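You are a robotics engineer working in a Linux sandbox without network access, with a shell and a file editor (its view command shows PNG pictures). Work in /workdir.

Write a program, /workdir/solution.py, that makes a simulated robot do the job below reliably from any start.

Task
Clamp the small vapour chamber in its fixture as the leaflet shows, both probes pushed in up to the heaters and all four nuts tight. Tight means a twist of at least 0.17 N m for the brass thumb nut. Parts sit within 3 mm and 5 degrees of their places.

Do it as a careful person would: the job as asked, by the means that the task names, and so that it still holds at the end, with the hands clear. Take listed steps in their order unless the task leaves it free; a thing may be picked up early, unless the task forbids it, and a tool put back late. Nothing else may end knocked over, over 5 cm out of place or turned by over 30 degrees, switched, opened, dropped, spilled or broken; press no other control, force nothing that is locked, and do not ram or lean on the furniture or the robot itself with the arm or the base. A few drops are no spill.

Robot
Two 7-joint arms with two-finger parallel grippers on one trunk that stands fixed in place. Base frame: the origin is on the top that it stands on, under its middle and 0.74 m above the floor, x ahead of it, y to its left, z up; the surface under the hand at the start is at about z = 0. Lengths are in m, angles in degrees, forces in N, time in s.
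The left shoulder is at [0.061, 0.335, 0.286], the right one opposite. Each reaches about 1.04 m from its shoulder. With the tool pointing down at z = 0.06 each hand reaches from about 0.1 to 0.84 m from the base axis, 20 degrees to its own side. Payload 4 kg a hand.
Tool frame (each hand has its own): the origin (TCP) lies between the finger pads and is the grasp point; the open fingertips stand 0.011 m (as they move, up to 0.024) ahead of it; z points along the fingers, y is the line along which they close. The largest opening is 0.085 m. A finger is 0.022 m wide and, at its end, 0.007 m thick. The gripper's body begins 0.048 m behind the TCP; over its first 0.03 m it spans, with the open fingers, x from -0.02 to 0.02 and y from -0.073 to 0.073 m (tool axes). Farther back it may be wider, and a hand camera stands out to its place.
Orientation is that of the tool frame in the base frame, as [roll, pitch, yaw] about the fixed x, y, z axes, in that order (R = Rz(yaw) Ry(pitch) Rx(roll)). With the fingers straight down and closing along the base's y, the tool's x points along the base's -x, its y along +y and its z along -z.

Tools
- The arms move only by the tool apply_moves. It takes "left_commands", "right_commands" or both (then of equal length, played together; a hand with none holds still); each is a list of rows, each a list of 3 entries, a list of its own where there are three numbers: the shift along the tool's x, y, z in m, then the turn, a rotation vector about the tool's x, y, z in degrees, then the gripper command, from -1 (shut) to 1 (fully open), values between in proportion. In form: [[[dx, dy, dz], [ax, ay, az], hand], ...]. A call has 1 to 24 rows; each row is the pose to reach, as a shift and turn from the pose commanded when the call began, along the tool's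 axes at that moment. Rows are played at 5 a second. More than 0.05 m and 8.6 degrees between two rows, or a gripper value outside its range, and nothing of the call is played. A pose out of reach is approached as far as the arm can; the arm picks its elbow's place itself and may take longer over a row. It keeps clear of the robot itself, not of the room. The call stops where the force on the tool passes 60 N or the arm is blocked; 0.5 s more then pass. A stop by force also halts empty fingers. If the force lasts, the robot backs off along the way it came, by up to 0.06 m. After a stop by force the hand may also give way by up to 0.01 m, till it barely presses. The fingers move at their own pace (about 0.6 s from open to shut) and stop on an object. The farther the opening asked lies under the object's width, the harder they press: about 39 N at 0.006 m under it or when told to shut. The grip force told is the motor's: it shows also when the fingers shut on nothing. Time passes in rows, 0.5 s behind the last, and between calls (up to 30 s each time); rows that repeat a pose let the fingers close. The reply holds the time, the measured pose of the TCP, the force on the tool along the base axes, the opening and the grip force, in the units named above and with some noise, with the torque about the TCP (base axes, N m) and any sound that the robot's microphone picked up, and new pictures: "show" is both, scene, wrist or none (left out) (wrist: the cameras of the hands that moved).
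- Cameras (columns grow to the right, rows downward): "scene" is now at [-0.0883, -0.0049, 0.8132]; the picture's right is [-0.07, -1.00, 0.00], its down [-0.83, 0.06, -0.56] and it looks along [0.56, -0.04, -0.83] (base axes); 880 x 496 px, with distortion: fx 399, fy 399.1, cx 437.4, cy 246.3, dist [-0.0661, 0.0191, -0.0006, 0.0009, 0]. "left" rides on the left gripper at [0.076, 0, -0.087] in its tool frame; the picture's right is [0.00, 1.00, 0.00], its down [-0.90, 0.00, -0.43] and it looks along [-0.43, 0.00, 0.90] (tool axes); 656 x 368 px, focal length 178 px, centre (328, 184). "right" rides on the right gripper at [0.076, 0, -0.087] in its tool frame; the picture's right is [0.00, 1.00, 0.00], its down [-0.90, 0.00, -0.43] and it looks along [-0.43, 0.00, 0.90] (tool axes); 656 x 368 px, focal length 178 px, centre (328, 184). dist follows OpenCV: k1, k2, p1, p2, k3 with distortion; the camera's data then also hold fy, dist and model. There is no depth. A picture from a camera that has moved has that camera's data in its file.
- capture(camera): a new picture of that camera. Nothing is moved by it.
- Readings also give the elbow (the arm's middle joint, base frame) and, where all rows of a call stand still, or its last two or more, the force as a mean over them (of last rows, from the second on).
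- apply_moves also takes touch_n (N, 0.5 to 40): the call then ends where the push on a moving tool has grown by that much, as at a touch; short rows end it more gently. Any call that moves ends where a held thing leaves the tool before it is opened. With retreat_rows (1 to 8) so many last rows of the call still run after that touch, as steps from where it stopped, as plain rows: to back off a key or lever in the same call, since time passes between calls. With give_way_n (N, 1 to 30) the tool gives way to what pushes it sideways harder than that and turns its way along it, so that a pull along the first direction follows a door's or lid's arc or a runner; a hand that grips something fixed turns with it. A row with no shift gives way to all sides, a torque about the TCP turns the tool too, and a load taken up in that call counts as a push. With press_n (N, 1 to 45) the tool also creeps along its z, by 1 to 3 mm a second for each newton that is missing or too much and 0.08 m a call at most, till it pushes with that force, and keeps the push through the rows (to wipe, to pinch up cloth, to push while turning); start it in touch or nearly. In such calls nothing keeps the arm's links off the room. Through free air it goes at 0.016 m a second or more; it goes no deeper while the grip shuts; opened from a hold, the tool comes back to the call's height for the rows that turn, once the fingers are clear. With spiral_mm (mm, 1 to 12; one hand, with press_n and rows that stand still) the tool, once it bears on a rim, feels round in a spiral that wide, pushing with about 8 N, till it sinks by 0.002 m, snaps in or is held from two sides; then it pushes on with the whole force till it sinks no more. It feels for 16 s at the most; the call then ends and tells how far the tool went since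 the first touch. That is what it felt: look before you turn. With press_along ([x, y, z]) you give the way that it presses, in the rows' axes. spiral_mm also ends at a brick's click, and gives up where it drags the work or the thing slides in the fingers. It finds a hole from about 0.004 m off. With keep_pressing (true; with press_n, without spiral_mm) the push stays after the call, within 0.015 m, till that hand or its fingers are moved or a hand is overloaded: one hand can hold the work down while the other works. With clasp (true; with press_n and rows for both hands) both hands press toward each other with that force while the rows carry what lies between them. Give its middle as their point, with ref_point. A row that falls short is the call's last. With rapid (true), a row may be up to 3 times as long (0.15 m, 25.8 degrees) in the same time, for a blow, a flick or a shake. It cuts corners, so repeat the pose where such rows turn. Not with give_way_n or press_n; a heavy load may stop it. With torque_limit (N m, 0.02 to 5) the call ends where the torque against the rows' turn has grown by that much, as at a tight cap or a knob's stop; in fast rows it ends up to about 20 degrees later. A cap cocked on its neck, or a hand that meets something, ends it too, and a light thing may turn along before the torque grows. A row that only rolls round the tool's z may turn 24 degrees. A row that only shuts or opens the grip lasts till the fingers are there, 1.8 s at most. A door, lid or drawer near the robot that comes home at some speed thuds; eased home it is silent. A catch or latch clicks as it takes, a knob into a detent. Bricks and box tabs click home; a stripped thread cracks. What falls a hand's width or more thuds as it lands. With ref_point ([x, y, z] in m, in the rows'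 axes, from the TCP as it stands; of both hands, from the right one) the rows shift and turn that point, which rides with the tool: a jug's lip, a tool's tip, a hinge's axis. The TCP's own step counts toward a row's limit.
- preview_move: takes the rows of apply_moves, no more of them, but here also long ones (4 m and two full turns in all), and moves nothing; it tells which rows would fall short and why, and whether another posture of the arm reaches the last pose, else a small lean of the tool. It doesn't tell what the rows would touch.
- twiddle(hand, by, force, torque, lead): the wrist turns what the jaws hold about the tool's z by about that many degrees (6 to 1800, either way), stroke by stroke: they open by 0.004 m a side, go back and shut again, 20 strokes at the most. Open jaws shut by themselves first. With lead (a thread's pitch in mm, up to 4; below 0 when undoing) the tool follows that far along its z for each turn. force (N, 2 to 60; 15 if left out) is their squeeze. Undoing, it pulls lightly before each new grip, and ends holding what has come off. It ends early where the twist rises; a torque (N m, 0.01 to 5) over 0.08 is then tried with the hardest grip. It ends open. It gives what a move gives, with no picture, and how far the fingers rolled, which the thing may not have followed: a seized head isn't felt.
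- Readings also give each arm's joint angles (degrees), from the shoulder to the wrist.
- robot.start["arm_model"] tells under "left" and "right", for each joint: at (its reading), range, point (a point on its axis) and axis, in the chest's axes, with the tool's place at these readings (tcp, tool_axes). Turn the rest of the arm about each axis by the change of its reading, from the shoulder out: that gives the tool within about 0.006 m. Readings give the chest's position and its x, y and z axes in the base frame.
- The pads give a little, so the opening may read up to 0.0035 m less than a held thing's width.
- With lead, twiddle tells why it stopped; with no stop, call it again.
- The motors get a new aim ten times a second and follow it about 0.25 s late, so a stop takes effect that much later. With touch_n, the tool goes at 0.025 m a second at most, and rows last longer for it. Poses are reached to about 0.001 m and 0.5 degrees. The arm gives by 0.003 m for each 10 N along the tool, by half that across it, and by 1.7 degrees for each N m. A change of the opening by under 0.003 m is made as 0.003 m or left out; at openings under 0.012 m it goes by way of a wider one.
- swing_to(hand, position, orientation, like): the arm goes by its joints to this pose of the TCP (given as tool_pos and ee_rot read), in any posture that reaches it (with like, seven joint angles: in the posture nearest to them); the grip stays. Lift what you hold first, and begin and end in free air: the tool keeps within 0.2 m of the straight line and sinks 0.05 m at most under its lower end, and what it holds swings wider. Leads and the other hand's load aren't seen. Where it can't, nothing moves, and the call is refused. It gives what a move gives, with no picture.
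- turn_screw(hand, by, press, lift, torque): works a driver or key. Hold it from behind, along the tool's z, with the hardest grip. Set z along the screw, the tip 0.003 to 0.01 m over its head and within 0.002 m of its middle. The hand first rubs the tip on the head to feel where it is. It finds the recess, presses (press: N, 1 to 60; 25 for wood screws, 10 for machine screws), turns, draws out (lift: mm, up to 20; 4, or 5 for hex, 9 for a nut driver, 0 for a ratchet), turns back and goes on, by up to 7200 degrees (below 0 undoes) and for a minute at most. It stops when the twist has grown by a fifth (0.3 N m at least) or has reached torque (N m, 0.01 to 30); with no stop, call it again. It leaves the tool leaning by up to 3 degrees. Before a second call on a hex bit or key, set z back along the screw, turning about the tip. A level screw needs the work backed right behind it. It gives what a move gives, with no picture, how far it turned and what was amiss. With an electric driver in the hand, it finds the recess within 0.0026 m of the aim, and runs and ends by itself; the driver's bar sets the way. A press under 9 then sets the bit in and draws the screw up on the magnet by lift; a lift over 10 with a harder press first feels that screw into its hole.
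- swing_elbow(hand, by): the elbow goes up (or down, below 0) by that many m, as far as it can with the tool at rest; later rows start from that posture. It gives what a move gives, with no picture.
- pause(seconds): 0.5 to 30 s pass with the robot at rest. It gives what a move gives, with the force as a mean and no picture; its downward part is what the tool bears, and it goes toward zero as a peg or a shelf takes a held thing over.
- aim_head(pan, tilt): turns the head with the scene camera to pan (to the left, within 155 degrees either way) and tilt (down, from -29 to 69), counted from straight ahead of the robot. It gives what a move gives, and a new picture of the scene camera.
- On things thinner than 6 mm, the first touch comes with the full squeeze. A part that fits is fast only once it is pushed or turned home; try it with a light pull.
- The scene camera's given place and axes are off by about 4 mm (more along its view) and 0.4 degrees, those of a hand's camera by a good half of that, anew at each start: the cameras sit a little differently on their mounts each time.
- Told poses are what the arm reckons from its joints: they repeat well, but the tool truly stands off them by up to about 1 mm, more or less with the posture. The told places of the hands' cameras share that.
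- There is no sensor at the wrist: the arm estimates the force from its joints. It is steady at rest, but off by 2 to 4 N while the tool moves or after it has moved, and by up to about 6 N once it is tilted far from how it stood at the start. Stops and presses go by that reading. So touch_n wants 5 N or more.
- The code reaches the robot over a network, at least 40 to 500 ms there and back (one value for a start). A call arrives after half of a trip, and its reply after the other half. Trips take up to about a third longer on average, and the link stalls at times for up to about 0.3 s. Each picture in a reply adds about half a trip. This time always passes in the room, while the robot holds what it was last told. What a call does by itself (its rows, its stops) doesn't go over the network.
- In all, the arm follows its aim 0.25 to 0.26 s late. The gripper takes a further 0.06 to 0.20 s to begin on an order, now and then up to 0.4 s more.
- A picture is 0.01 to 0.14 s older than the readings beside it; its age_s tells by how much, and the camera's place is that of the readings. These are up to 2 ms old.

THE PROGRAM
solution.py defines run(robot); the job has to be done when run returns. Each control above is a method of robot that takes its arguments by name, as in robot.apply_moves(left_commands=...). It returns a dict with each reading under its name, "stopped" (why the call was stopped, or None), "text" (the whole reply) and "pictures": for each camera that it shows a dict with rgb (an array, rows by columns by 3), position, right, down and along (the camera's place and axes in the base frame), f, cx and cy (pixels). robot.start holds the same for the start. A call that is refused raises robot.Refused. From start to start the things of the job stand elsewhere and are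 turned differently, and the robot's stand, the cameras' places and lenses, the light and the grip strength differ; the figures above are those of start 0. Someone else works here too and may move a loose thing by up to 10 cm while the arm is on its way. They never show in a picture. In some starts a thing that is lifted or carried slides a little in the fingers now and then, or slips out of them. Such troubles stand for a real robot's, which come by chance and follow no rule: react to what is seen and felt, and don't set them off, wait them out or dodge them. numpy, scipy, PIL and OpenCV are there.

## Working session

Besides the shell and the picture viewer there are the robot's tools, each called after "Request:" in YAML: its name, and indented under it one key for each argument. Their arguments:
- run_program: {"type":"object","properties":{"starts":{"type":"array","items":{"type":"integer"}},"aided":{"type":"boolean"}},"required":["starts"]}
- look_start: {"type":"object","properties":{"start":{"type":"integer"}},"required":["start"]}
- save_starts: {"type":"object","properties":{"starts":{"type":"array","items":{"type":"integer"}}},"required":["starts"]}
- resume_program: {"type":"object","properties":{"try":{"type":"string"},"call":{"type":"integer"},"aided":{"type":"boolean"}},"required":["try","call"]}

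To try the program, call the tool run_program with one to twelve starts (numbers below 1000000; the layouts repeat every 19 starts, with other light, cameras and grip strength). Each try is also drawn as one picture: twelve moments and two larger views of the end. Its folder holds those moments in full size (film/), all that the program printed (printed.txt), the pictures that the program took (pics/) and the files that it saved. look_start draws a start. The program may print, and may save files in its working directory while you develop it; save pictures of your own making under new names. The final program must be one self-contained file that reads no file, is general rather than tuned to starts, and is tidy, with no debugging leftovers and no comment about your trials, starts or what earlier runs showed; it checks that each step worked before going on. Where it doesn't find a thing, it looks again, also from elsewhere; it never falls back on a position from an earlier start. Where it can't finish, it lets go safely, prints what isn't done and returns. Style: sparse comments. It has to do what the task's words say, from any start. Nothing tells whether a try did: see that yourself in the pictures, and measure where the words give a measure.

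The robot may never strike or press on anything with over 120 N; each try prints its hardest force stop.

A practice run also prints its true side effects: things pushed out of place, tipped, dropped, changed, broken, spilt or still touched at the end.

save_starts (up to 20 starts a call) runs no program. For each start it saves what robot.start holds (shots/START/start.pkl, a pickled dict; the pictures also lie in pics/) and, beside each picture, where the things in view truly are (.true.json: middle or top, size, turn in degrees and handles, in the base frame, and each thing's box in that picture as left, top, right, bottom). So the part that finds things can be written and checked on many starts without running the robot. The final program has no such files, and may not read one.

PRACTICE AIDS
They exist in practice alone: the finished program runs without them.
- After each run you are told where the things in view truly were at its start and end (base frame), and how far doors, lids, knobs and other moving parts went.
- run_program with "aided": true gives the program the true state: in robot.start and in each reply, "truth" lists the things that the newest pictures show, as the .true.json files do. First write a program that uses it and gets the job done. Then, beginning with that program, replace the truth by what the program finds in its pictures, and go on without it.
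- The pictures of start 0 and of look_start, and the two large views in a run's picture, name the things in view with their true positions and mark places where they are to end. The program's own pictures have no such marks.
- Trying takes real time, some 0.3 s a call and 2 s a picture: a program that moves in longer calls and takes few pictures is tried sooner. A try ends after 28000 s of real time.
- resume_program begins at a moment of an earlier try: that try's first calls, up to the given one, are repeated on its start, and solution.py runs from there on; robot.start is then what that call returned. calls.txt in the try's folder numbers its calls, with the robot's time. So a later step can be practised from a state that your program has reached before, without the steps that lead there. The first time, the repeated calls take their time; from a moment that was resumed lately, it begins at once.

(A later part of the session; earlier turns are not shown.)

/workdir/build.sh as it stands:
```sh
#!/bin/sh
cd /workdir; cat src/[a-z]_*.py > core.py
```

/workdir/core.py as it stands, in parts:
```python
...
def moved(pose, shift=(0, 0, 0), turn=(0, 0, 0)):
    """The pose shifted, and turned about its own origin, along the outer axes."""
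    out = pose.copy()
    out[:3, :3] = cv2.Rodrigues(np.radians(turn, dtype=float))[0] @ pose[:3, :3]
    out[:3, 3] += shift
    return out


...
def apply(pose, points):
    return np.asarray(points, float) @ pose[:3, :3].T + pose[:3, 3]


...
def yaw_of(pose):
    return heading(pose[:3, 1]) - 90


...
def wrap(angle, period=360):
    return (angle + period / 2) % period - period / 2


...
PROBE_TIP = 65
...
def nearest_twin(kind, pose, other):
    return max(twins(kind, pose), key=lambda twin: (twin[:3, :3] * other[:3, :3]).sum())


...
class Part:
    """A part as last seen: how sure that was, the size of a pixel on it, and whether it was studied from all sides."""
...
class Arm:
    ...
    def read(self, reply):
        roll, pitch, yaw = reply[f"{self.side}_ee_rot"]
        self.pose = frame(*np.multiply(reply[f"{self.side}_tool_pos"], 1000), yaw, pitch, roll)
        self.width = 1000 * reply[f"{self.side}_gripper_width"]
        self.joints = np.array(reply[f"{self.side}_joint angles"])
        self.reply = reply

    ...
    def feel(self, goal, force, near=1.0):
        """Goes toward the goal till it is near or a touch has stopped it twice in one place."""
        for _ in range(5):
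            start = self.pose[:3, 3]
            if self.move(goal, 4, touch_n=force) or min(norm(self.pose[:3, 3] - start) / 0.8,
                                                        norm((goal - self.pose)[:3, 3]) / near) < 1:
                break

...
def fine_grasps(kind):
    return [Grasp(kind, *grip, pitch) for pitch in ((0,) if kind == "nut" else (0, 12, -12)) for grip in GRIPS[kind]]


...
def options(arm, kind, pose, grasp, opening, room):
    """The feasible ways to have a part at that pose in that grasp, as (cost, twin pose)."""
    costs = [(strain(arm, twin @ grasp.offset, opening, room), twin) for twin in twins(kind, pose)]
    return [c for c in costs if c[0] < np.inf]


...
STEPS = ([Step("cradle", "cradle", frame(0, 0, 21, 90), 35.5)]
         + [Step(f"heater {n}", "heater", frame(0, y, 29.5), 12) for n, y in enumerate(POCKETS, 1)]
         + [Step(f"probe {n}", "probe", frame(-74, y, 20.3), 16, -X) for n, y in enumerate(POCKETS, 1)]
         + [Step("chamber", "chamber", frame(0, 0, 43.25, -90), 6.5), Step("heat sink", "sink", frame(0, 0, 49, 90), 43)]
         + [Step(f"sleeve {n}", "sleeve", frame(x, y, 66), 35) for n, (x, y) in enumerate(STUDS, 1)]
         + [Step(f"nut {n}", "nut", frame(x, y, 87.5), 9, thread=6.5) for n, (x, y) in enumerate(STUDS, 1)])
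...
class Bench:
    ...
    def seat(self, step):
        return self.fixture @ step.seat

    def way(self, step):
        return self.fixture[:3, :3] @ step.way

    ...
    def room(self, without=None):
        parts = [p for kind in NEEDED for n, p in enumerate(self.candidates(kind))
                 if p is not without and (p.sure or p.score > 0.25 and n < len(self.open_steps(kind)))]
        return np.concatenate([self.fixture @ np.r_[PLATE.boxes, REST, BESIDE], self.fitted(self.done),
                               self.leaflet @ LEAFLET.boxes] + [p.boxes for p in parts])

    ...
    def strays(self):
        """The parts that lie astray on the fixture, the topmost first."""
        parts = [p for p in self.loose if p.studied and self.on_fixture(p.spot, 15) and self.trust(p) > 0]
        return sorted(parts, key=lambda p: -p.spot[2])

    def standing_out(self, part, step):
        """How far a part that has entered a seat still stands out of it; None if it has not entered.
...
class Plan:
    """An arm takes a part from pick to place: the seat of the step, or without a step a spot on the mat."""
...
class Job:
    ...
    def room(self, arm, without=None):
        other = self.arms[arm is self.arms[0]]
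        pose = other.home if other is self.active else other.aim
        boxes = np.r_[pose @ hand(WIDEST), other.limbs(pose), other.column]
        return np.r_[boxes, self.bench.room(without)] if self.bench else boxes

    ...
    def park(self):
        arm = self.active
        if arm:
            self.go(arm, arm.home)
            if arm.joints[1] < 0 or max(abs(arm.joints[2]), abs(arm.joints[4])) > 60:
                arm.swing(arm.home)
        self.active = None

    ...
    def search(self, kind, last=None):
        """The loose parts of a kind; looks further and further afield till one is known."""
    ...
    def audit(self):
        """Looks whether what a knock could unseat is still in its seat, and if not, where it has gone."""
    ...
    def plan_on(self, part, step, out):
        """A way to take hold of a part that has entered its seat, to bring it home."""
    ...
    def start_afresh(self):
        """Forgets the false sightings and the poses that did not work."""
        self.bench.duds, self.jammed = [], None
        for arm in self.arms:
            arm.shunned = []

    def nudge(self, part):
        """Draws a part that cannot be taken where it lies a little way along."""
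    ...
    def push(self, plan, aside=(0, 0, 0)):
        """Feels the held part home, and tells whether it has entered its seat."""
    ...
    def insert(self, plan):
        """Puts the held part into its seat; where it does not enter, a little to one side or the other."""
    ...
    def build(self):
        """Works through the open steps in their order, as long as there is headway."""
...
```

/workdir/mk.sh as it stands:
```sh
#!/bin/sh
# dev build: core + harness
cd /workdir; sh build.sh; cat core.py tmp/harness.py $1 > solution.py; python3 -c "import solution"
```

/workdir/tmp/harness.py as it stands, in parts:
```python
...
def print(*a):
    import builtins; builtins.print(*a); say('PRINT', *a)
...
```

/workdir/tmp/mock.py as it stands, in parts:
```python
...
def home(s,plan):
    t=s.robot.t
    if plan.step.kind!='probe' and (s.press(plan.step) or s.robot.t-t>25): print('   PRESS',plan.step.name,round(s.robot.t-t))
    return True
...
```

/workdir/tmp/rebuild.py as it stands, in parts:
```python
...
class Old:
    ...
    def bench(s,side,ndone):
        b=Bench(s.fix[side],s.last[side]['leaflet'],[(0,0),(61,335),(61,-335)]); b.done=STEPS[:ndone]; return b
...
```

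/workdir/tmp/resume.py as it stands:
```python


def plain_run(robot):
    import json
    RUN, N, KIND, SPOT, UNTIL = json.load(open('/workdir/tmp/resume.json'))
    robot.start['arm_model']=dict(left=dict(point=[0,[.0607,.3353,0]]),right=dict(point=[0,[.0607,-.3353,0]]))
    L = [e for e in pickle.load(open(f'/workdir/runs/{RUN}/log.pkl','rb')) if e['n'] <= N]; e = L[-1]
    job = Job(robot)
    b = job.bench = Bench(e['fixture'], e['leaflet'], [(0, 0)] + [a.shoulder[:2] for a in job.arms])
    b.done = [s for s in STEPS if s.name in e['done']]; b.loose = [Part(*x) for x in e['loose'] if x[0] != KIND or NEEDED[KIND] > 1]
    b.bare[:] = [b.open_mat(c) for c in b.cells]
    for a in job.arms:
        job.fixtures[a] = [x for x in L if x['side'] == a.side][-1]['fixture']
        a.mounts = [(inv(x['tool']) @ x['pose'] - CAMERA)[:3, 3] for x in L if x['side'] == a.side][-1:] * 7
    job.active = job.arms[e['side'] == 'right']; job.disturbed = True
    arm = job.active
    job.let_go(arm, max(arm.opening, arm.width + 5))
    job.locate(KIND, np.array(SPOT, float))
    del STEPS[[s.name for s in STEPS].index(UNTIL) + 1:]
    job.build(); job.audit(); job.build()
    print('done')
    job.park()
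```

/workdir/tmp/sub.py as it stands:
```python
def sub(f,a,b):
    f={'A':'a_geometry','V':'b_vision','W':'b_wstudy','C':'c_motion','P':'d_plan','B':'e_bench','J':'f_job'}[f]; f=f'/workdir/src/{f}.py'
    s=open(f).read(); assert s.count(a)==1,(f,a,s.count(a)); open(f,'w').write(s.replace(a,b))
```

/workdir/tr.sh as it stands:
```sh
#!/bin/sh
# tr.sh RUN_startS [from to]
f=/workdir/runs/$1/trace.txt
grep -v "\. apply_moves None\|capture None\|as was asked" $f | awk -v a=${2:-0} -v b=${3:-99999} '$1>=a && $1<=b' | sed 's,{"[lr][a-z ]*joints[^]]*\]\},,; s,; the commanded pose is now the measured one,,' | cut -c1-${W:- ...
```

```bash
cd /workdir && W=190 ./tr.sh 047_start712 0 330 | head -30; cat tmp/inject.py | head -60
```

```text
  12  701.2 study chamber [473. -11.  27.] F[-0. -5. 43.]t3 s0.57 TRUTH [-0. -3. 46.]t5 cpu5
  21  714.5 study chamber [511.7 -70.3  43.3] F[ 0. -3. 43.]t5 s0.59 TRUTH [-0. -3. 46.]t5 cpu4
  21  714.5 plan <L c6.3 chamber[513.7 -70.6  43.9] y-181 t5 s0.59 p1.0S w50 t5,0 via[509.5 102.7   2.6]y-180t0> 
  26  728.1 agrees True chamber[513.7 -70.6  43.9] y-181 t5 s0.59 p1.0S 
  30  735.9 take w50.0 held [0.  0.  0.4 0.  0.  0. ] j[ 50.  51.  12.  75.  -8.  51. -36.] 
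  34  745.3 feel [ 1.7  1.2 -5.9  0.1  0.4 -0. ] F[0.6, 0.6, 1.2] 
  46  757.7 study chamber [509.5 102.7   2.6] F[-171.   -7.    2.]t0 s0.90 TRUTH [-172.   -7.    2.]t0 cpu4
  46  757.7 set_down . cpu5
  60  778.5 feel [-0.1 -0.3 -4.5 -0.1 -0.   0. ] F[-1.3, 1.2, 1.3] 
  61  780.4 press heater 2 True ('l', np.float64(-0.5), [-1.3, 1.2, 1.3]) audit
  66  788.0 feel [-0.2  0.2 -4.3 -0.2 -0.   0.1] F[-1.9, 2.6, 7.1] 
  67  790.0 press heater 1 True ('l', np.float64(-0.7), [-1.9, 2.6, 7.1]) audit
  67  790.0 audit  -> None 
  67  790.0 plan <L c3.6 chamber[510.2 103.1   2.6] y-180 t0 s0.83 p1.0S w50 t0,0 chamber> 
  76  800.5 take w50.0 held [0.2 0.  0.5 0.  0.  0. ] j[ 31.  47.   6.  94.  -7.  39. -20.] 
  82  810.2 insert chamber [-0.4 -0.1  0.3  0.1 -0.  -0.3] 
  99  829.2 feel [ 0.8  0.1 -4.3 -0.  -0.   0. ] F[-1.0, 1.6, 6.6] 
 100  831.2 press chamber True ('l', np.float64(-0.7), [-1.0, 1.6, 6.6]) audit
 100  831.2 sits probe 2 False 
 100  831.2 PRINT The probe 2 is not found in its seat.
 109  838.9 study probe [489.9   3.6  20.6] F[-50. -19.  19.]t1 s0.67 TRUTH [-49.  20.  20.]t0 [-49. -20.  20.]t0 
 109  838.9 audit  -> None cpu4
 109  838.9 PRINT done
 111  847.2 END cpu 30

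CHANCE, PHASES = 0.5, ('route', 'end', 'end', 'hover', 'hover', 'push')
def inject(robot, name, k):
    drop = STATE.get('drop')
    if name != 'apply_moves' or not drop: return None
    arm, key = drop['arm'], drop['arm'].side + '_commands'
    if not arm.holding: STATE['drop'] = None; return None
    if key not in k: return None
    names, fr = [], sys._getframe()
    while fr: names.append(fr.f_code.co_name); fr = fr.f_back
    rows, rng, phase = k[key], STATE['rng'], drop['phase']
    if phase in ('route', 'end') and 'go' in names and 'settle' not in names:
        if drop['row'] >= len(rows): drop['row'] -= len(rows); return None
        at = drop['row']
    elif phase == 'hover' and 'settle' in names and 'insert' in names: at = 0
    elif phase == 'push' and 'push' in names: at = int(rng.integers(0, max(1, len(rows) // 2)))
    else: return None
    STATE['drop'] = None
    grip = float(min(1, 2 * (arm.holding + 8) / 85 - 1))
    rows = [[a, b, grip if n >= max(0, at - 1) else g] for n, (a, b, g) in enumerate(rows[:at + 2])]
    robot.apply_moves(**{**k, key: rows + rows[-1:] * (len(rows) < 2)})
    r = dict(robot.apply_moves(**{key: [[[0, 0, 0], [0, 0, 0], -1]] * 2}))
    r['stopped'] = f'INJECTED {phase}: left the tool'
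    return r
plain_carry = Job.carry
def carry(self, plan):
    rng = STATE.setdefault('rng', np.random.default_rng(int(abs(self.bench.fixture[0, 3]) * 1e4) % 100000))
    key = plan.step.name if plan.step else None
    count = STATE.setdefault('drops', collections.Counter())
    if plan.step and count[key] < 2 and rng.random() < CHANCE:
        count[key] += 1
        phase, n = PHASES[rng.integers(len(PHASES))], len(plan.route)
        STATE['drop'] = dict(arm=plan.arm, phase=phase, row=int(rng.integers(0, n) if phase == 'route' else rng.integers(max(0, n - 5), n)))
    plain_carry(self, plan)
Job.carry = carry
STATE['inject'] = inject
```

```bash
cd /workdir && python3 - <<'EOF'
s=open('tmp/resume.py').read()
a=s.index("    arm = job.active")
s=s[:a]+'''    del STEPS[[s.name for s in STEPS].index(UNTIL) + 1:]
    def truth():
        r = robot.capture(camera=job.active.side)
        return [(apply(inv(b.fixture), np.multiply(t['centre'], 1000)).round(1).tolist(), round(wrap(t['yaw'] - yaw_of(b.fixture) + 90), 1)) for t in r['truth'] if 'probe' in t['name'] or 'cradle' in t['name']]
    for n, shift in ((4, (-4, 8)), (3, (-8, -7)), (4, (0, -5)), (3, (-3, 10)), (4, (-11, 4))):
        step = STEPS[n]; b.done.remove(step)
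        part = Part('probe', b.seat(step)); want = b.fixture[:3, :3] @ (*shift, 0)
        b.gain = lambda p, s, free: -5 * norm(s - want)
        job.nudge(part); del b.gain; b.done.append(step); b.done.sort(key=STEPS.index)
        job.start_afresh(); print('pushed', shift, truth())
        job.disturbed = True; job.audit(); job.build(); print('after', truth())
    job.park()
'''
open('tmp/resume2.py','w').write(s)
EOF
echo '["044_start712", 292, "probe", [0,0,0], "probe 2"]' > tmp/resume.json; sed -i "s/b.done = \[s for s in STEPS if s.name in e\['done'\]\]/b.done = STEPS[:5]/; s/if x\[0\] != KIND or NEEDED\[KIND\] > 1/if x[0] != KIND/" tmp/resume2.py; sh mk.sh tmp/resume2.py
```

```text
(no output)
```

Request:
resume_program:
  try: "044_start712"
  call: 292
  aided: true

```text
start 712: the program ran to its end; ended at 1135 s after 415 calls; force stops 0; side effects: none; picture: runs/048_start712/film.png
truly, at the start (base frame, m): heater cradle middle [0.9, 0.09, 0.009], turned 70.0 degrees; copper heater middle [0.724, -0.187, 0.012], turned -160.0 degrees; thermocouple probe middle [0.338, 0.128, 0.008], turned 18.0 degrees; copper heater middle [0.676, 0.107, 0.012], turned 100.0 degrees; thermocouple probe middle [0.058, -0.125, 0.008], turned 85.0 degrees; small vapour chamber middle [0.683, -0.005, 0.002], turned 150.0 degrees; flanged heat sink middle [0.833, -0.114, 0.016], turned 65.0 degrees; spacer sleeve middle [0.562, -0.16, 0.013], turned -123.0 degrees; spacer sleeve middle [0.171, -0.053, 0.013], turned -153.0 degrees; spacer sleeve middle [0.256, -0.067, 0.013], turned -178.0 degrees; spacer sleeve middle [0.128, -0.062, 0.013], turned 114.0 degrees; brass thumb nut middle [0.228, -0.116, 0.009], turned -96.0 degrees; brass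 thumb nut middle [0.43, 0.166, 0.009], turned -68.0 degrees; brass thumb nut middle [0.372, -0.068, 0.009], turned 101.0 degrees; brass thumb nut middle [0.391, 0.034, 0.009], turned -78.0 degrees; test stack leaflet middle [0.474, -0.304, 0.133], turned 177.0 degrees
truly, at the end (base frame, m): heater cradle middle [0.51, -0.071, 0.021], turned 0.0 degrees; copper heater middle [0.531, -0.071, 0.03], turned -180.0 degrees; thermocouple probe middle [0.532, -0.021, 0.02], turned 177.0 degrees; copper heater middle [0.491, -0.071, 0.03], turned 90.0 degrees; thermocouple probe middle [0.491, -0.021, 0.02], turned 179.0 degrees; small vapour chamber middle [0.683, -0.005, 0.002], turned 150.0 degrees; flanged heat sink middle [0.833, -0.114, 0.016], turned 65.0 degrees; spacer sleeve middle [0.562, -0.16, 0.013], turned -123.0 degrees; spacer sleeve middle [0.171, -0.053, 0.013], turned -153.0 degrees; spacer sleeve middle [0.256, -0.067, 0.013], turned -178.0 degrees; spacer sleeve middle [0.128, -0.062, 0.013], turned 114.0 degrees; brass thumb nut middle [0.228, -0.116, 0.009], turned -96.0 degrees; brass thumb nut middle [0.43, 0.166, 0.009], turned -68.0 degrees; brass thumb nut middle [0.372, -0.068, 0.009], turned 101.0 degrees; brass thumb nut middle [0.391, 0.034, 0.009], turned -78.0 degrees; wiring chart middle [0.51, -0.561, 0.133], turned 0.0 degrees
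pushed (-4, 8) [([-0.3, -0.2, 20.7], np.float64(179.8)), ([-49.2, 20.0, 19.7], np.float64(-0.2)), ([-50.4, -19.0, 19.7], np.float64(-1.2))]
after [([-0.3, -0.2, 20.7], np.float64(179.8)), ([-49.2, 20.0, 19.7], np.float64(-0.2)), ([-50.4, -19.0, 19.7], np.float64(-1.2))]
pushed (-8, -7) [([-0.3, -0.2, 20.7], np.float64(179.8)), ([-58.2, 18.0, 19.7], np.float64(3.8)), ([-50.4, -19.0, 19.7], np.float64(-1.2))]
The probe 1 is not found in its seat.
after [([1.4, 0.7, 20.5], np.float64(-179.9)), ([-48.6, 20.7, 19.5], np.float64(0.1)), ([-49.6, -18.3, 19.5], np.float64(-0.9))]
pushed (0, -5) [([-0.3, -0.2, 20.7], np.float64(179.8)), ([-49.2, 20.0, 19.7], np.float64(-0.2)), ([-50.4, -20.0, 19.7], np.float64(-0.2))]
after [([-0.3, -0.2, 20.7], np.float64(179.8)), ([-49.2, 20.0, 19.7], np.float64(-0.2)), ([-50.4, -20.0, 19.7], np.float64(-0.2))]
pushed (-3, 10) [([-0.3, -0.2, 20.7], np.float64(179.8)), ([-52.2, 23.0, 19.7], np.float64(-5.2)), ([-50.4, -20.0, 19.7], np.float64(-0.2))]
The probe 1 is not found in its seat.
after [([1.4, 0.7, 20.5], np.float64(-179.9)), ([-48.6, 22.7, 19.5], np.float64(-2.9)), ([-49.6, -19.3, 19.5], np.float64(0.1))]
pushed (-11, 4) [([-0.3, -0.2, 20.7], np.float64(179.8)), ([-49.2, 22.0, 19.7], np.float64(-3.2)), ([-57.4, -17.0, 19.7], np.float64(-3.2))]
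The probe 2 is not found in its seat.
after [([0.7, -0.2, 20.7], np.float64(179.8)), ([-49.2, 22.0, 19.7], np.float64(-3.2)), ([-49.4, -19.0, 19.7], np.float64(-1.2))]
```

```bash
cd /workdir && W=170 ./tr.sh 048_start712 0 430 | grep -v "press heater\|feel" | head -70
```

```text
   7  485.6 nudge probe[489.9   3.6  20.6] y-90 t0 s1.00 p1.0 -> None cpu8
   8  485.6 PRINT pushed (-4, 8) [([-0.3, -0.2, 20.7], np.float64(179.8)), ([-49.2, 20.0, 19.7], np.float64(-0.2)), ([-50.4, -19.0, 19.7], np.float64(-1.2))]
  30  516.4 audit  -> None 
  31  516.4 PRINT after [([-0.3, -0.2, 20.7], np.float64(179.8)), ([-49.2, 20.0, 19.7], np.float64(-0.2)), ([-50.4, -19.0, 19.7], np.float64(-1.2))]
  38  537.0 nudge probe[529.9   3.8  20.6] y-90 t0 s1.00 p1.0 -> None cpu8
  39  537.0 PRINT pushed (-8, -7) [([-0.3, -0.2, 20.7], np.float64(179.8)), ([-58.2, 18.0, 19.7], np.float64(3.8)), ([-50.4, -19.0, 19.7], np.float64(-1.2))]
  49  546.4 sits probe 1 False 
  61  566.8 PRINT The probe 1 is not found in its seat.
  70  574.5 study probe [529.9   3.8  20.6] F[-58.  18.  20.]t0 s0.71 TRUTH [-58.  18.  20.]t0 [-50. -19.  20.]t0 cpu3
  70  574.5 audit  -> None cpu5
  70  574.5 plan NONE probe[526.4  12.8  20.3] y-86 t0 s0.71 p1.0S 
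  77  597.7 nudge probe[526.4  12.8  20.3] y-86 t0 s0.71 p1.0S -> None cpu8
  87  606.3 study probe [526.4  12.8  20.3] F[-51.  21.  20.]t0 s0.73 TRUTH [-50.  21.  20.]t0 [-50. -19.  20.]t0 
  87  606.3 plan <R c4.4 probe[531.1   5.4  20.3] y-90 t0 s0.73 p1.0S w16 t0,0 probe 1 ENTERED> 
 103  631.6 take w16.0 held [-0.1  0.   0.   0.   0.   0. ] j[  47.   53.   22.   77.  -21.   54. -110.] 
 104  633.2 insert probe 1 [ 0.3  0.4  0.2  0.   0.4 -0. ] 
 109  637.5 PRINT after [([1.4, 0.7, 20.5], np.float64(-179.9)), ([-48.6, 20.7, 19.5], np.float64(0.1)), ([-49.6, -18.3, 19.5], np.float64(-0.9))]
 123  670.6 nudge probe[489.4   4.4  20.8] y-90 t0 s1.00 p1.0 -> None cpu8
 124  670.6 PRINT pushed (0, -5) [([-0.3, -0.2, 20.7], np.float64(179.8)), ([-49.2, 20.0, 19.7], np.float64(-0.2)), ([-50.4, -20.0, 19.7], np.float64(-0.2))]
 144  698.4 audit  -> None 
 145  698.4 PRINT after [([-0.3, -0.2, 20.7], np.float64(179.8)), ([-49.2, 20.0, 19.7], np.float64(-0.2)), ([-50.4, -20.0, 19.7], np.float64(-0.2))]
 152  719.1 nudge probe[529.9   3.8  20.6] y-90 t0 s1.00 p1.0 -> None cpu8
 153  719.1 PRINT pushed (-3, 10) [([-0.3, -0.2, 20.7], np.float64(179.8)), ([-52.2, 23.0, 19.7], np.float64(-5.2)), ([-50.4, -20.0, 19.7], np.float64(-0.2))]
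 163  728.7 sits probe 1 False 
 175  748.6 PRINT The probe 1 is not found in its seat.
 184  756.3 study probe [529.9   3.8  20.6] F[-52.  24.  20.]t0 s0.74 TRUTH [-52.  23.  20.]t0 [-50. -20.  20.]t0 
 184  756.3 audit  -> None cpu4
 184  756.3 plan NONE probe[535.5   6.9  20.3] y-95 t0 s0.74 p1.0S 
 191  780.0 nudge probe[535.5   6.9  20.3] y-95 t0 s0.74 p1.0S -> None cpu9
 202  789.6 study probe [535.5   6.9  20.3] F[-49.  23.  20.]t0 s0.72 TRUTH [-49.  23.  20.]t0 [-50. -20.  20.]t0 
 202  789.6 plan NONE probe[534.3   3.8  20.3] y-93 t0 s0.72 p1.0S 
 216  824.4 nudge probe[534.3   3.8  20.3] y-93 t0 s0.72 p1.0S -> None cpu9
 229  837.6 study probe [534.3   3.8  20.3] F[-48.  21.  19.]t0 s0.71 TRUTH [-49.  23.  19.]t0 [-50. -19.  19.]t0 cpu3
 235  846.9 glance [ 368.3 -219.9    8. ] 200 -> None 
 254  865.9 study probe [ 368.3 -219.9    8. ] F[  21. -300.    8.]t0 s0.47 TRUTH  cpu4
 268  892.5 study probe [ 221.8 -111.5    8.5] F[  51. -297.  -12.]t73 s0.29 TRUTH  cpu8
 268  892.5 follow probe[ 368.3 -219.9    8. ] y-181 t0 s0.23 p1.7 -> None cpu13
 271  904.4 glance [534.3   3.8  20.3] 280 -> None 
 275  911.8   . aim_head {'pan': 0, 'tilt': 60}
 276  913.6   . aim_head {'pan': -35, 'tilt': 62}
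 277  915.8   . aim_head {'pan': 35, 'tilt': 62}
 278  917.6   . aim_head {'pan': 0, 'tilt': 45}
 283  924.4 glance [839.6 129.9   0.5] -> None 
 293  939.5 glance [ 839.1 -170.1    0.5] -> None 
 299  948.1 glance [179.6 130.9   0.5] -> None 
 308  965.7 glance [ 179.1 -169.1    0.5] -> None 
 313  972.0 glance [509.6 130.4   0.5] -> None 
 323  986.4 glance [ 509.1 -169.6    0.5] -> None 
 337  999.2 study probe [509.3 -46.6   0.5] F[-107. -137.   -8.]t55 s0.43 TRUTH [-49.  23.  19.]t0 [-50. -19.  19.]t0 cpu5
 349 1016.3 study probe [387.9  34.   12.7] F[  -5. -139.   38.]t81 s0.42 TRUTH [-49.  23.  19.]t0 [-50. -19.  19.]t0 cpu5
 350 1016.3 PRINT after [([1.4, 0.7, 20.5], np.float64(-179.9)), ([-48.6, 22.7, 19.5], np.float64(-2.9)), ([-49.6, -19.3, 19.5], np.float64(0.1))]
 361 1051.6 nudge probe[489.4   4.4  20.8] y-90 t0 s1.00 p1.0 -> None cpu8
 362 1051.6 PRINT pushed (-11, 4) [([-0.3, -0.2, 20.7], np.float64(179.8)), ([-49.2, 22.0, 19.7], np.float64(-3.2)), ([-57.4, -17.0, 19.7], np.float64(-3.2))]
 372 1062.2 sits probe 2 False 
 385 1083.8 PRINT The probe 2 is not found in its seat.
 394 1091.7 study probe [489.9   3.6  20.6] F[-57. -17.  20.]t0 s0.61 TRUTH [-49.  22.  20.]t0 [-57. -17.  20.]t0 cpu4
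 394 1091.7 audit  -> None cpu6
 394 1091.7 plan NONE probe[494.   11.6  20.3] y-93 t0 s0.61 p1.0S 
 401 1115.7 nudge probe[494.   11.6  20.3] y-93 t0 s0.61 p1.0S -> None cpu9
 411 1124.6 study probe [494.   11.6  20.3] F[-49. -19.  20.]t0 s0.71 TRUTH [-49.  22.  20.]t0 [-49. -19.  20.]t0 cpu3
 412 1124.6 PRINT after [([0.7, -0.2, 20.7], np.float64(179.8)), ([-49.2, 22.0, 19.7], np.float64(-3.2)), ([-49.4, -19.0, 19.7], np.float64(-1.2))]
 415 1135.2 END cpu 135
```

```bash
cd /workdir && python3 - <<'EOF'
import sys; sys.path.insert(0,'/workdir/tmp')
from sub import sub
sub('J','''            if other is not self.jammed and (out := self.bench.standing_out(part, other)) is not None:
                plan = self.plan_on(part, other, out)
''','''            if other is not self.jammed and (start := self.bench.entry(part, other)) is not None:
                plan = self.plan_on(part, other, start)
''')
sub('J','''    def plan_on(self, part, step, out):
        """A way to take hold of a part that has entered its seat, to bring it home."""
        shift = out * self.bench.way(step)
        plans = [Plan(cost + (arm is not self.active), arm, part, grasp, pick, moved(pick, -shift), step)
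                 for arm, grasp in itertools.product(self.arms, fine_grasps(part.kind))
                 for cost, pick in options(arm, part.kind, moved(self.bench.seat(step), shift), grasp, grasp.release, self.room(arm, part))]
''','''    def plan_on(self, part, step, start):
        """A way to take hold of a part that has entered its seat, to bring it home."""
        seat = self.bench.seat(step)
        plans = [Plan(cost + (arm is not self.active), arm, part, grasp, pick, nearest_twin(part.kind, seat, pick), step)
                 for arm, grasp in itertools.product(self.arms, fine_grasps(part.kind))
                 for cost, pick in options(arm, part.kind, start, grasp, grasp.release, self.room(arm, part))]
''')
sub('J','''            parts = bench.strays()[:1] or self.search(step.kind, last)
            if step in bench.done or not parts:
''','''            parts = [] if step in bench.done else bench.strays()[:1] or self.search(step.kind, last)
            if step in bench.done or not parts:
''')
sub('J','''        way = self.bench.way(step)
        if plan.entered and self.push(plan):
''','''        way, goal = self.bench.way(step), plan.place @ inv(plan.held)
        if plan.entered and self.bench.standing_out(plan.part, step) is None:
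            arm.feel(moved(goal, way * ((arm.aim - goal)[:3, 3] @ way)), 20)
        if plan.entered and self.push(plan):
''')
sub('B','''    def pins_cradle(self, part):
''','''    def entry(self, part, step):
        """The pose of a part that has entered a seat, or None. Only a probe can lie aslant in it."""
        seat, out = self.seat(step), self.standing_out(part, step)
        if out is not None:
            return moved(seat, out * self.way(step))
        aside = apply(inv(seat) @ part.pose, PROBE_TIP * X)[1]
        return part.pose if part.kind == step.kind and self.pins_cradle(part) and abs(aside) < 10 else None

    def pins_cradle(self, part):
''')
EOF
sed -i 's/((4, (-4, 8)), (3, (-8, -7)), (4, (0, -5)), (3, (-3, 10)), (4, (-11, 4)))/((4, (-8, 12)), (3, (-8, -7)), (4, (-3, -11)), (3, (-3, 10)), (4, (-11, 4)), (3, (-5, -14)))/' tmp/resume2.py; sh mk.sh tmp/resume2.py
```

```text
(no output)
```

Request:
resume_program:
  try: "044_start712"
  call: 292
  aided: true

```text
start 712: the program ran to its end; ended at 951 s after 331 calls; force stops 0; side effects: none; picture: runs/049_start712/film.png
truly, at the start (base frame, m): heater cradle middle [0.9, 0.09, 0.009], turned 70.0 degrees; copper heater middle [0.724, -0.187, 0.012], turned -160.0 degrees; thermocouple probe middle [0.338, 0.128, 0.008], turned 18.0 degrees; copper heater middle [0.676, 0.107, 0.012], turned 100.0 degrees; thermocouple probe middle [0.058, -0.125, 0.008], turned 85.0 degrees; small vapour chamber middle [0.683, -0.005, 0.002], turned 150.0 degrees; flanged heat sink middle [0.833, -0.114, 0.016], turned 65.0 degrees; spacer sleeve middle [0.562, -0.16, 0.013], turned -123.0 degrees; spacer sleeve middle [0.171, -0.053, 0.013], turned -153.0 degrees;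 spacer sleeve middle [0.256, -0.067, 0.013], turned -178.0 degrees; spacer sleeve middle [0.128, -0.062, 0.013], turned 114.0 degrees; brass thumb nut middle [0.228, -0.116, 0.009], turned -96.0 degrees; brass thumb nut middle [0.43, 0.166, 0.009], turned -68.0 degrees; brass thumb nut middle [0.372, -0.068, 0.009], turned 101.0 degrees; brass thumb nut middle [0.391, 0.034, 0.009], turned -78.0 degrees; test stack leaflet middle [0.474, -0.304, 0.133], turned 177.0 degrees
truly, at the end (base frame, m): heater cradle middle [0.51, -0.071, 0.021], turned 0.0 degrees; copper heater middle [0.531, -0.071, 0.03], turned 180.0 degrees; thermocouple probe middle [0.53, -0.021, 0.02], turned -180.0 degrees; copper heater middle [0.491, -0.07, 0.03], turned 90.0 degrees; thermocouple probe middle [0.49, -0.02, 0.02], turned -180.0 degrees; small vapour chamber middle [0.683, -0.005, 0.002], turned 150.0 degrees; flanged heat sink middle [0.833, -0.114, 0.016], turned 65.0 degrees; spacer sleeve middle [0.562, -0.16, 0.013], turned -123.0 degrees; spacer sleeve middle [0.171, -0.053, 0.013], turned -153.0 degrees; spacer sleeve middle [0.256, -0.067, 0.013], turned -178.0 degrees; spacer sleeve middle [0.128, -0.062, 0.013], turned 114.0 degrees; brass thumb nut middle [0.228, -0.116, 0.009], turned -96.0 degrees; brass thumb nut middle [0.43, 0.166, 0.009], turned -68.0 degrees; brass thumb nut middle [0.372, -0.068, 0.009], turned 101.0 degrees; brass thumb nut middle [0.391, 0.034, 0.009], turned -78.0 degrees; wiring chart middle [0.51, -0.561, 0.133], turned 0.0 degrees
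pushed (-8, 12) [([-0.3, -0.2, 20.7], np.float64(179.8)), ([-49.2, 20.0, 19.7], np.float64(-0.2)), ([-53.4, -17.0, 19.7], np.float64(-4.2))]
The probe 2 is not found in its seat.
after [([0.7, -0.2, 20.7], np.float64(179.8)), ([-49.2, 20.0, 19.7], np.float64(-0.2)), ([-49.4, -20.0, 19.7], np.float64(-0.2))]
pushed (-8, -7) [([-0.3, -0.2, 20.7], np.float64(179.8)), ([-57.2, 18.0, 19.7], np.float64(2.8)), ([-49.4, -20.0, 19.7], np.float64(-0.2))]
The probe 1 is not found in its seat.
after [([0.7, -0.2, 20.7], np.float64(179.8)), ([-49.2, 20.0, 19.7], np.float64(-0.2)), ([-49.4, -20.0, 19.7], np.float64(-0.2))]
pushed (-3, -11) [([-0.3, -0.2, 20.7], np.float64(179.8)), ([-49.2, 20.0, 19.7], np.float64(-0.2)), ([-52.4, -23.0, 19.7], np.float64(4.8))]
The probe 2 is not found in its seat.
after [([0.7, -0.2, 20.7], np.float64(179.8)), ([-49.2, 20.0, 19.7], np.float64(-0.2)), ([-49.4, -20.0, 19.7], np.float64(-0.2))]
pushed (-3, 10) [([-0.3, -0.2, 20.7], np.float64(179.8)), ([-54.2, 23.0, 19.7], np.float64(-5.2)), ([-49.4, -20.0, 19.7], np.float64(-0.2))]
The probe 1 is not found in its seat.
after [([0.7, -0.2, 20.7], np.float64(179.8)), ([-49.2, 20.0, 19.7], np.float64(-0.2)), ([-49.4, -20.0, 19.7], np.float64(-0.2))]
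pushed (-11, 4) [([-0.3, -0.2, 20.7], np.float64(179.8)), ([-49.2, 20.0, 19.7], np.float64(-0.2)), ([-55.4, -18.0, 19.7], np.float64(-3.2))]
The probe 2 is not found in its seat.
after [([0.7, -0.2, 20.7], np.float64(179.8)), ([-50.2, 20.0, 19.7], np.float64(-0.2)), ([-49.4, -20.0, 19.7], np.float64(-0.2))]
pushed (-5, -14) [([-0.3, -0.2, 20.7], np.float64(179.8)), ([-53.2, 17.0, 19.7], np.float64(3.8)), ([-49.4, -20.0, 19.7], np.float64(-0.2))]
The probe 1 is not found in its seat.
after [([0.7, -0.2, 20.7], np.float64(179.8)), ([-49.2, 20.0, 19.7], np.float64(-0.2)), ([-50.4, -20.0, 19.7], np.float64(-0.2))]
```

```bash
cd /workdir && W=170 ./tr.sh 049_start712 0 530 | grep "plan\|nudge\|insert\|study\|TROUBLE" | head -50
```

```text
   7  486.1 nudge probe[489.9   3.6  20.6] y-90 t0 s1.00 p1.0 -> None cpu8
  39  524.2 study probe [489.9   3.6  20.6] F[-53. -17.  20.]t0 s0.57 TRUTH [-49.  20.  20.]t0 [-53. -17.  20.]t0 
  39  524.2 plan <L c5.6 probe[494.4   7.4  20.3] y-93 t0 s0.57 p1.0S w16 t0,0 probe 2 ENTERED> 
  49  541.1 insert probe 2 [ 0.  -0.1 -0.1 -0.1  0.2  0.1] 
  61  564.1 nudge probe[529.9   3.8  20.6] y-90 t0 s1.00 p1.0 -> None cpu8
  95  603.8 study probe [529.9   3.8  20.6] F[-57.  18.  20.]t0 s0.71 TRUTH [-57.  18.  20.]t0 [-49. -20.  20.]t0 cpu3
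  95  603.8 plan <L c3.7 probe[526.8  11.7  20.4] y-87 t0 s0.71 p1.0S w16 t0,0 probe 1 ENTERED> 
 105  620.8 insert probe 1 [ 0.2  0.5  0.2 -0.2 -0.   0.2] 
 117  645.1 nudge probe[489.9   3.6  20.6] y-90 t0 s1.00 p1.0 -> None cpu8
 149  683.7 study probe [489.9   3.6  20.6] F[-53. -22.  20.]t0 s0.66 TRUTH [-49.  20.  20.]t0 [-52. -23.  20.]t0 
 149  683.7 plan <L c3.6 probe[485.5   7.1  20.3] y-85 t0 s0.66 p1.0S w16 t0,0 probe 2 ENTERED> 
 159  700.1 insert probe 2 [ 0.2  0.1 -0.1  0.1  0.3  0.2] 
 171  723.5 nudge probe[529.9   3.8  20.6] y-90 t0 s1.00 p1.0 -> None cpu8
 202  759.3 study probe [529.9   3.8  20.6] F[-54.  24.  20.]t0 s0.72 TRUTH [-54.  23.  20.]t0 [-49. -20.  20.]t0 cpu3
 202  759.3 plan <L c3.6 probe[535.9   8.6  20.3] y-95 t0 s0.72 p1.0S w16 t0,0 probe 1 ENTERED> 
 212  776.9 insert probe 1 [-0.   0.3 -0.4  0.1  0.1 -0. ] 
 224  801.7 nudge probe[489.9   3.6  20.6] y-90 t0 s1.00 p1.0 -> None cpu8
 256  840.9 study probe [489.9   3.6  20.6] F[-55. -18.  20.]t1 s0.62 TRUTH [-50.  20.  20.]t0 [-55. -18.  20.]t0 
 256  840.9 plan <L c4.5 probe[493.    9.7  19.7] y-92 t1 s0.62 p1.0S w16 t1,0 probe 2 ENTERED> 
 266  857.7 insert probe 2 [-0.4  0.3  0.1 -0.2  0.3 -0. ] 
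 278  881.7 nudge probe[529.9   3.8  20.6] y-90 t0 s1.00 p1.0 -> None cpu8
 313  922.3 study probe [529.9   3.8  20.6] F[-53.  18.  20.]t0 s0.71 TRUTH [-53.  17.  20.]t0 [-49. -20.  20.]t0 cpu3
 313  922.3 plan <L c6.4 probe[525.2   7.7  20.3] y-85 t0 s0.71 p1.0S w16 t0,0 probe 1 ENTERED> 
 323  939.3 insert probe 1 [0.2 0.5 0.  0.2 0.  0.3] 
```

```bash
cd /workdir; sh mk.sh; rm -rf tmp/src_v13; cp -r src tmp/src_v13; for f in runs/0[2-4]*/printed.txt; do n=$(grep -c "slipped" $f); [ $n -ge 2 ] && echo -n "$(basename $(dirname $f)):$n "; done
```

```text
021_start11:2 021_start2:4 021_start7:9 021_start8:4 023_start11:5 023_start13:7 023_start2:9 023_start6:6 023_start7:10 024_start102:2 024_start110:7 031_start201:2 031_start206:2 031_start209:2 033_start209:4 033_start303:2 033_start306:2 036_start305:2 041_start494:2 043_start705:2 043_start707:2 044_start712:2 044_start714:3 044_start721:3 
```

```bash
cd /workdir && sh build.sh && wc -l core.py solution.py && diff -rq src tmp/src_v13; ls runs | tail -5
```

```text
  2170 core.py
  2272 solution.py
  4442 total
045_start712
046_start712
047_start712
048_start712
049_start712
```

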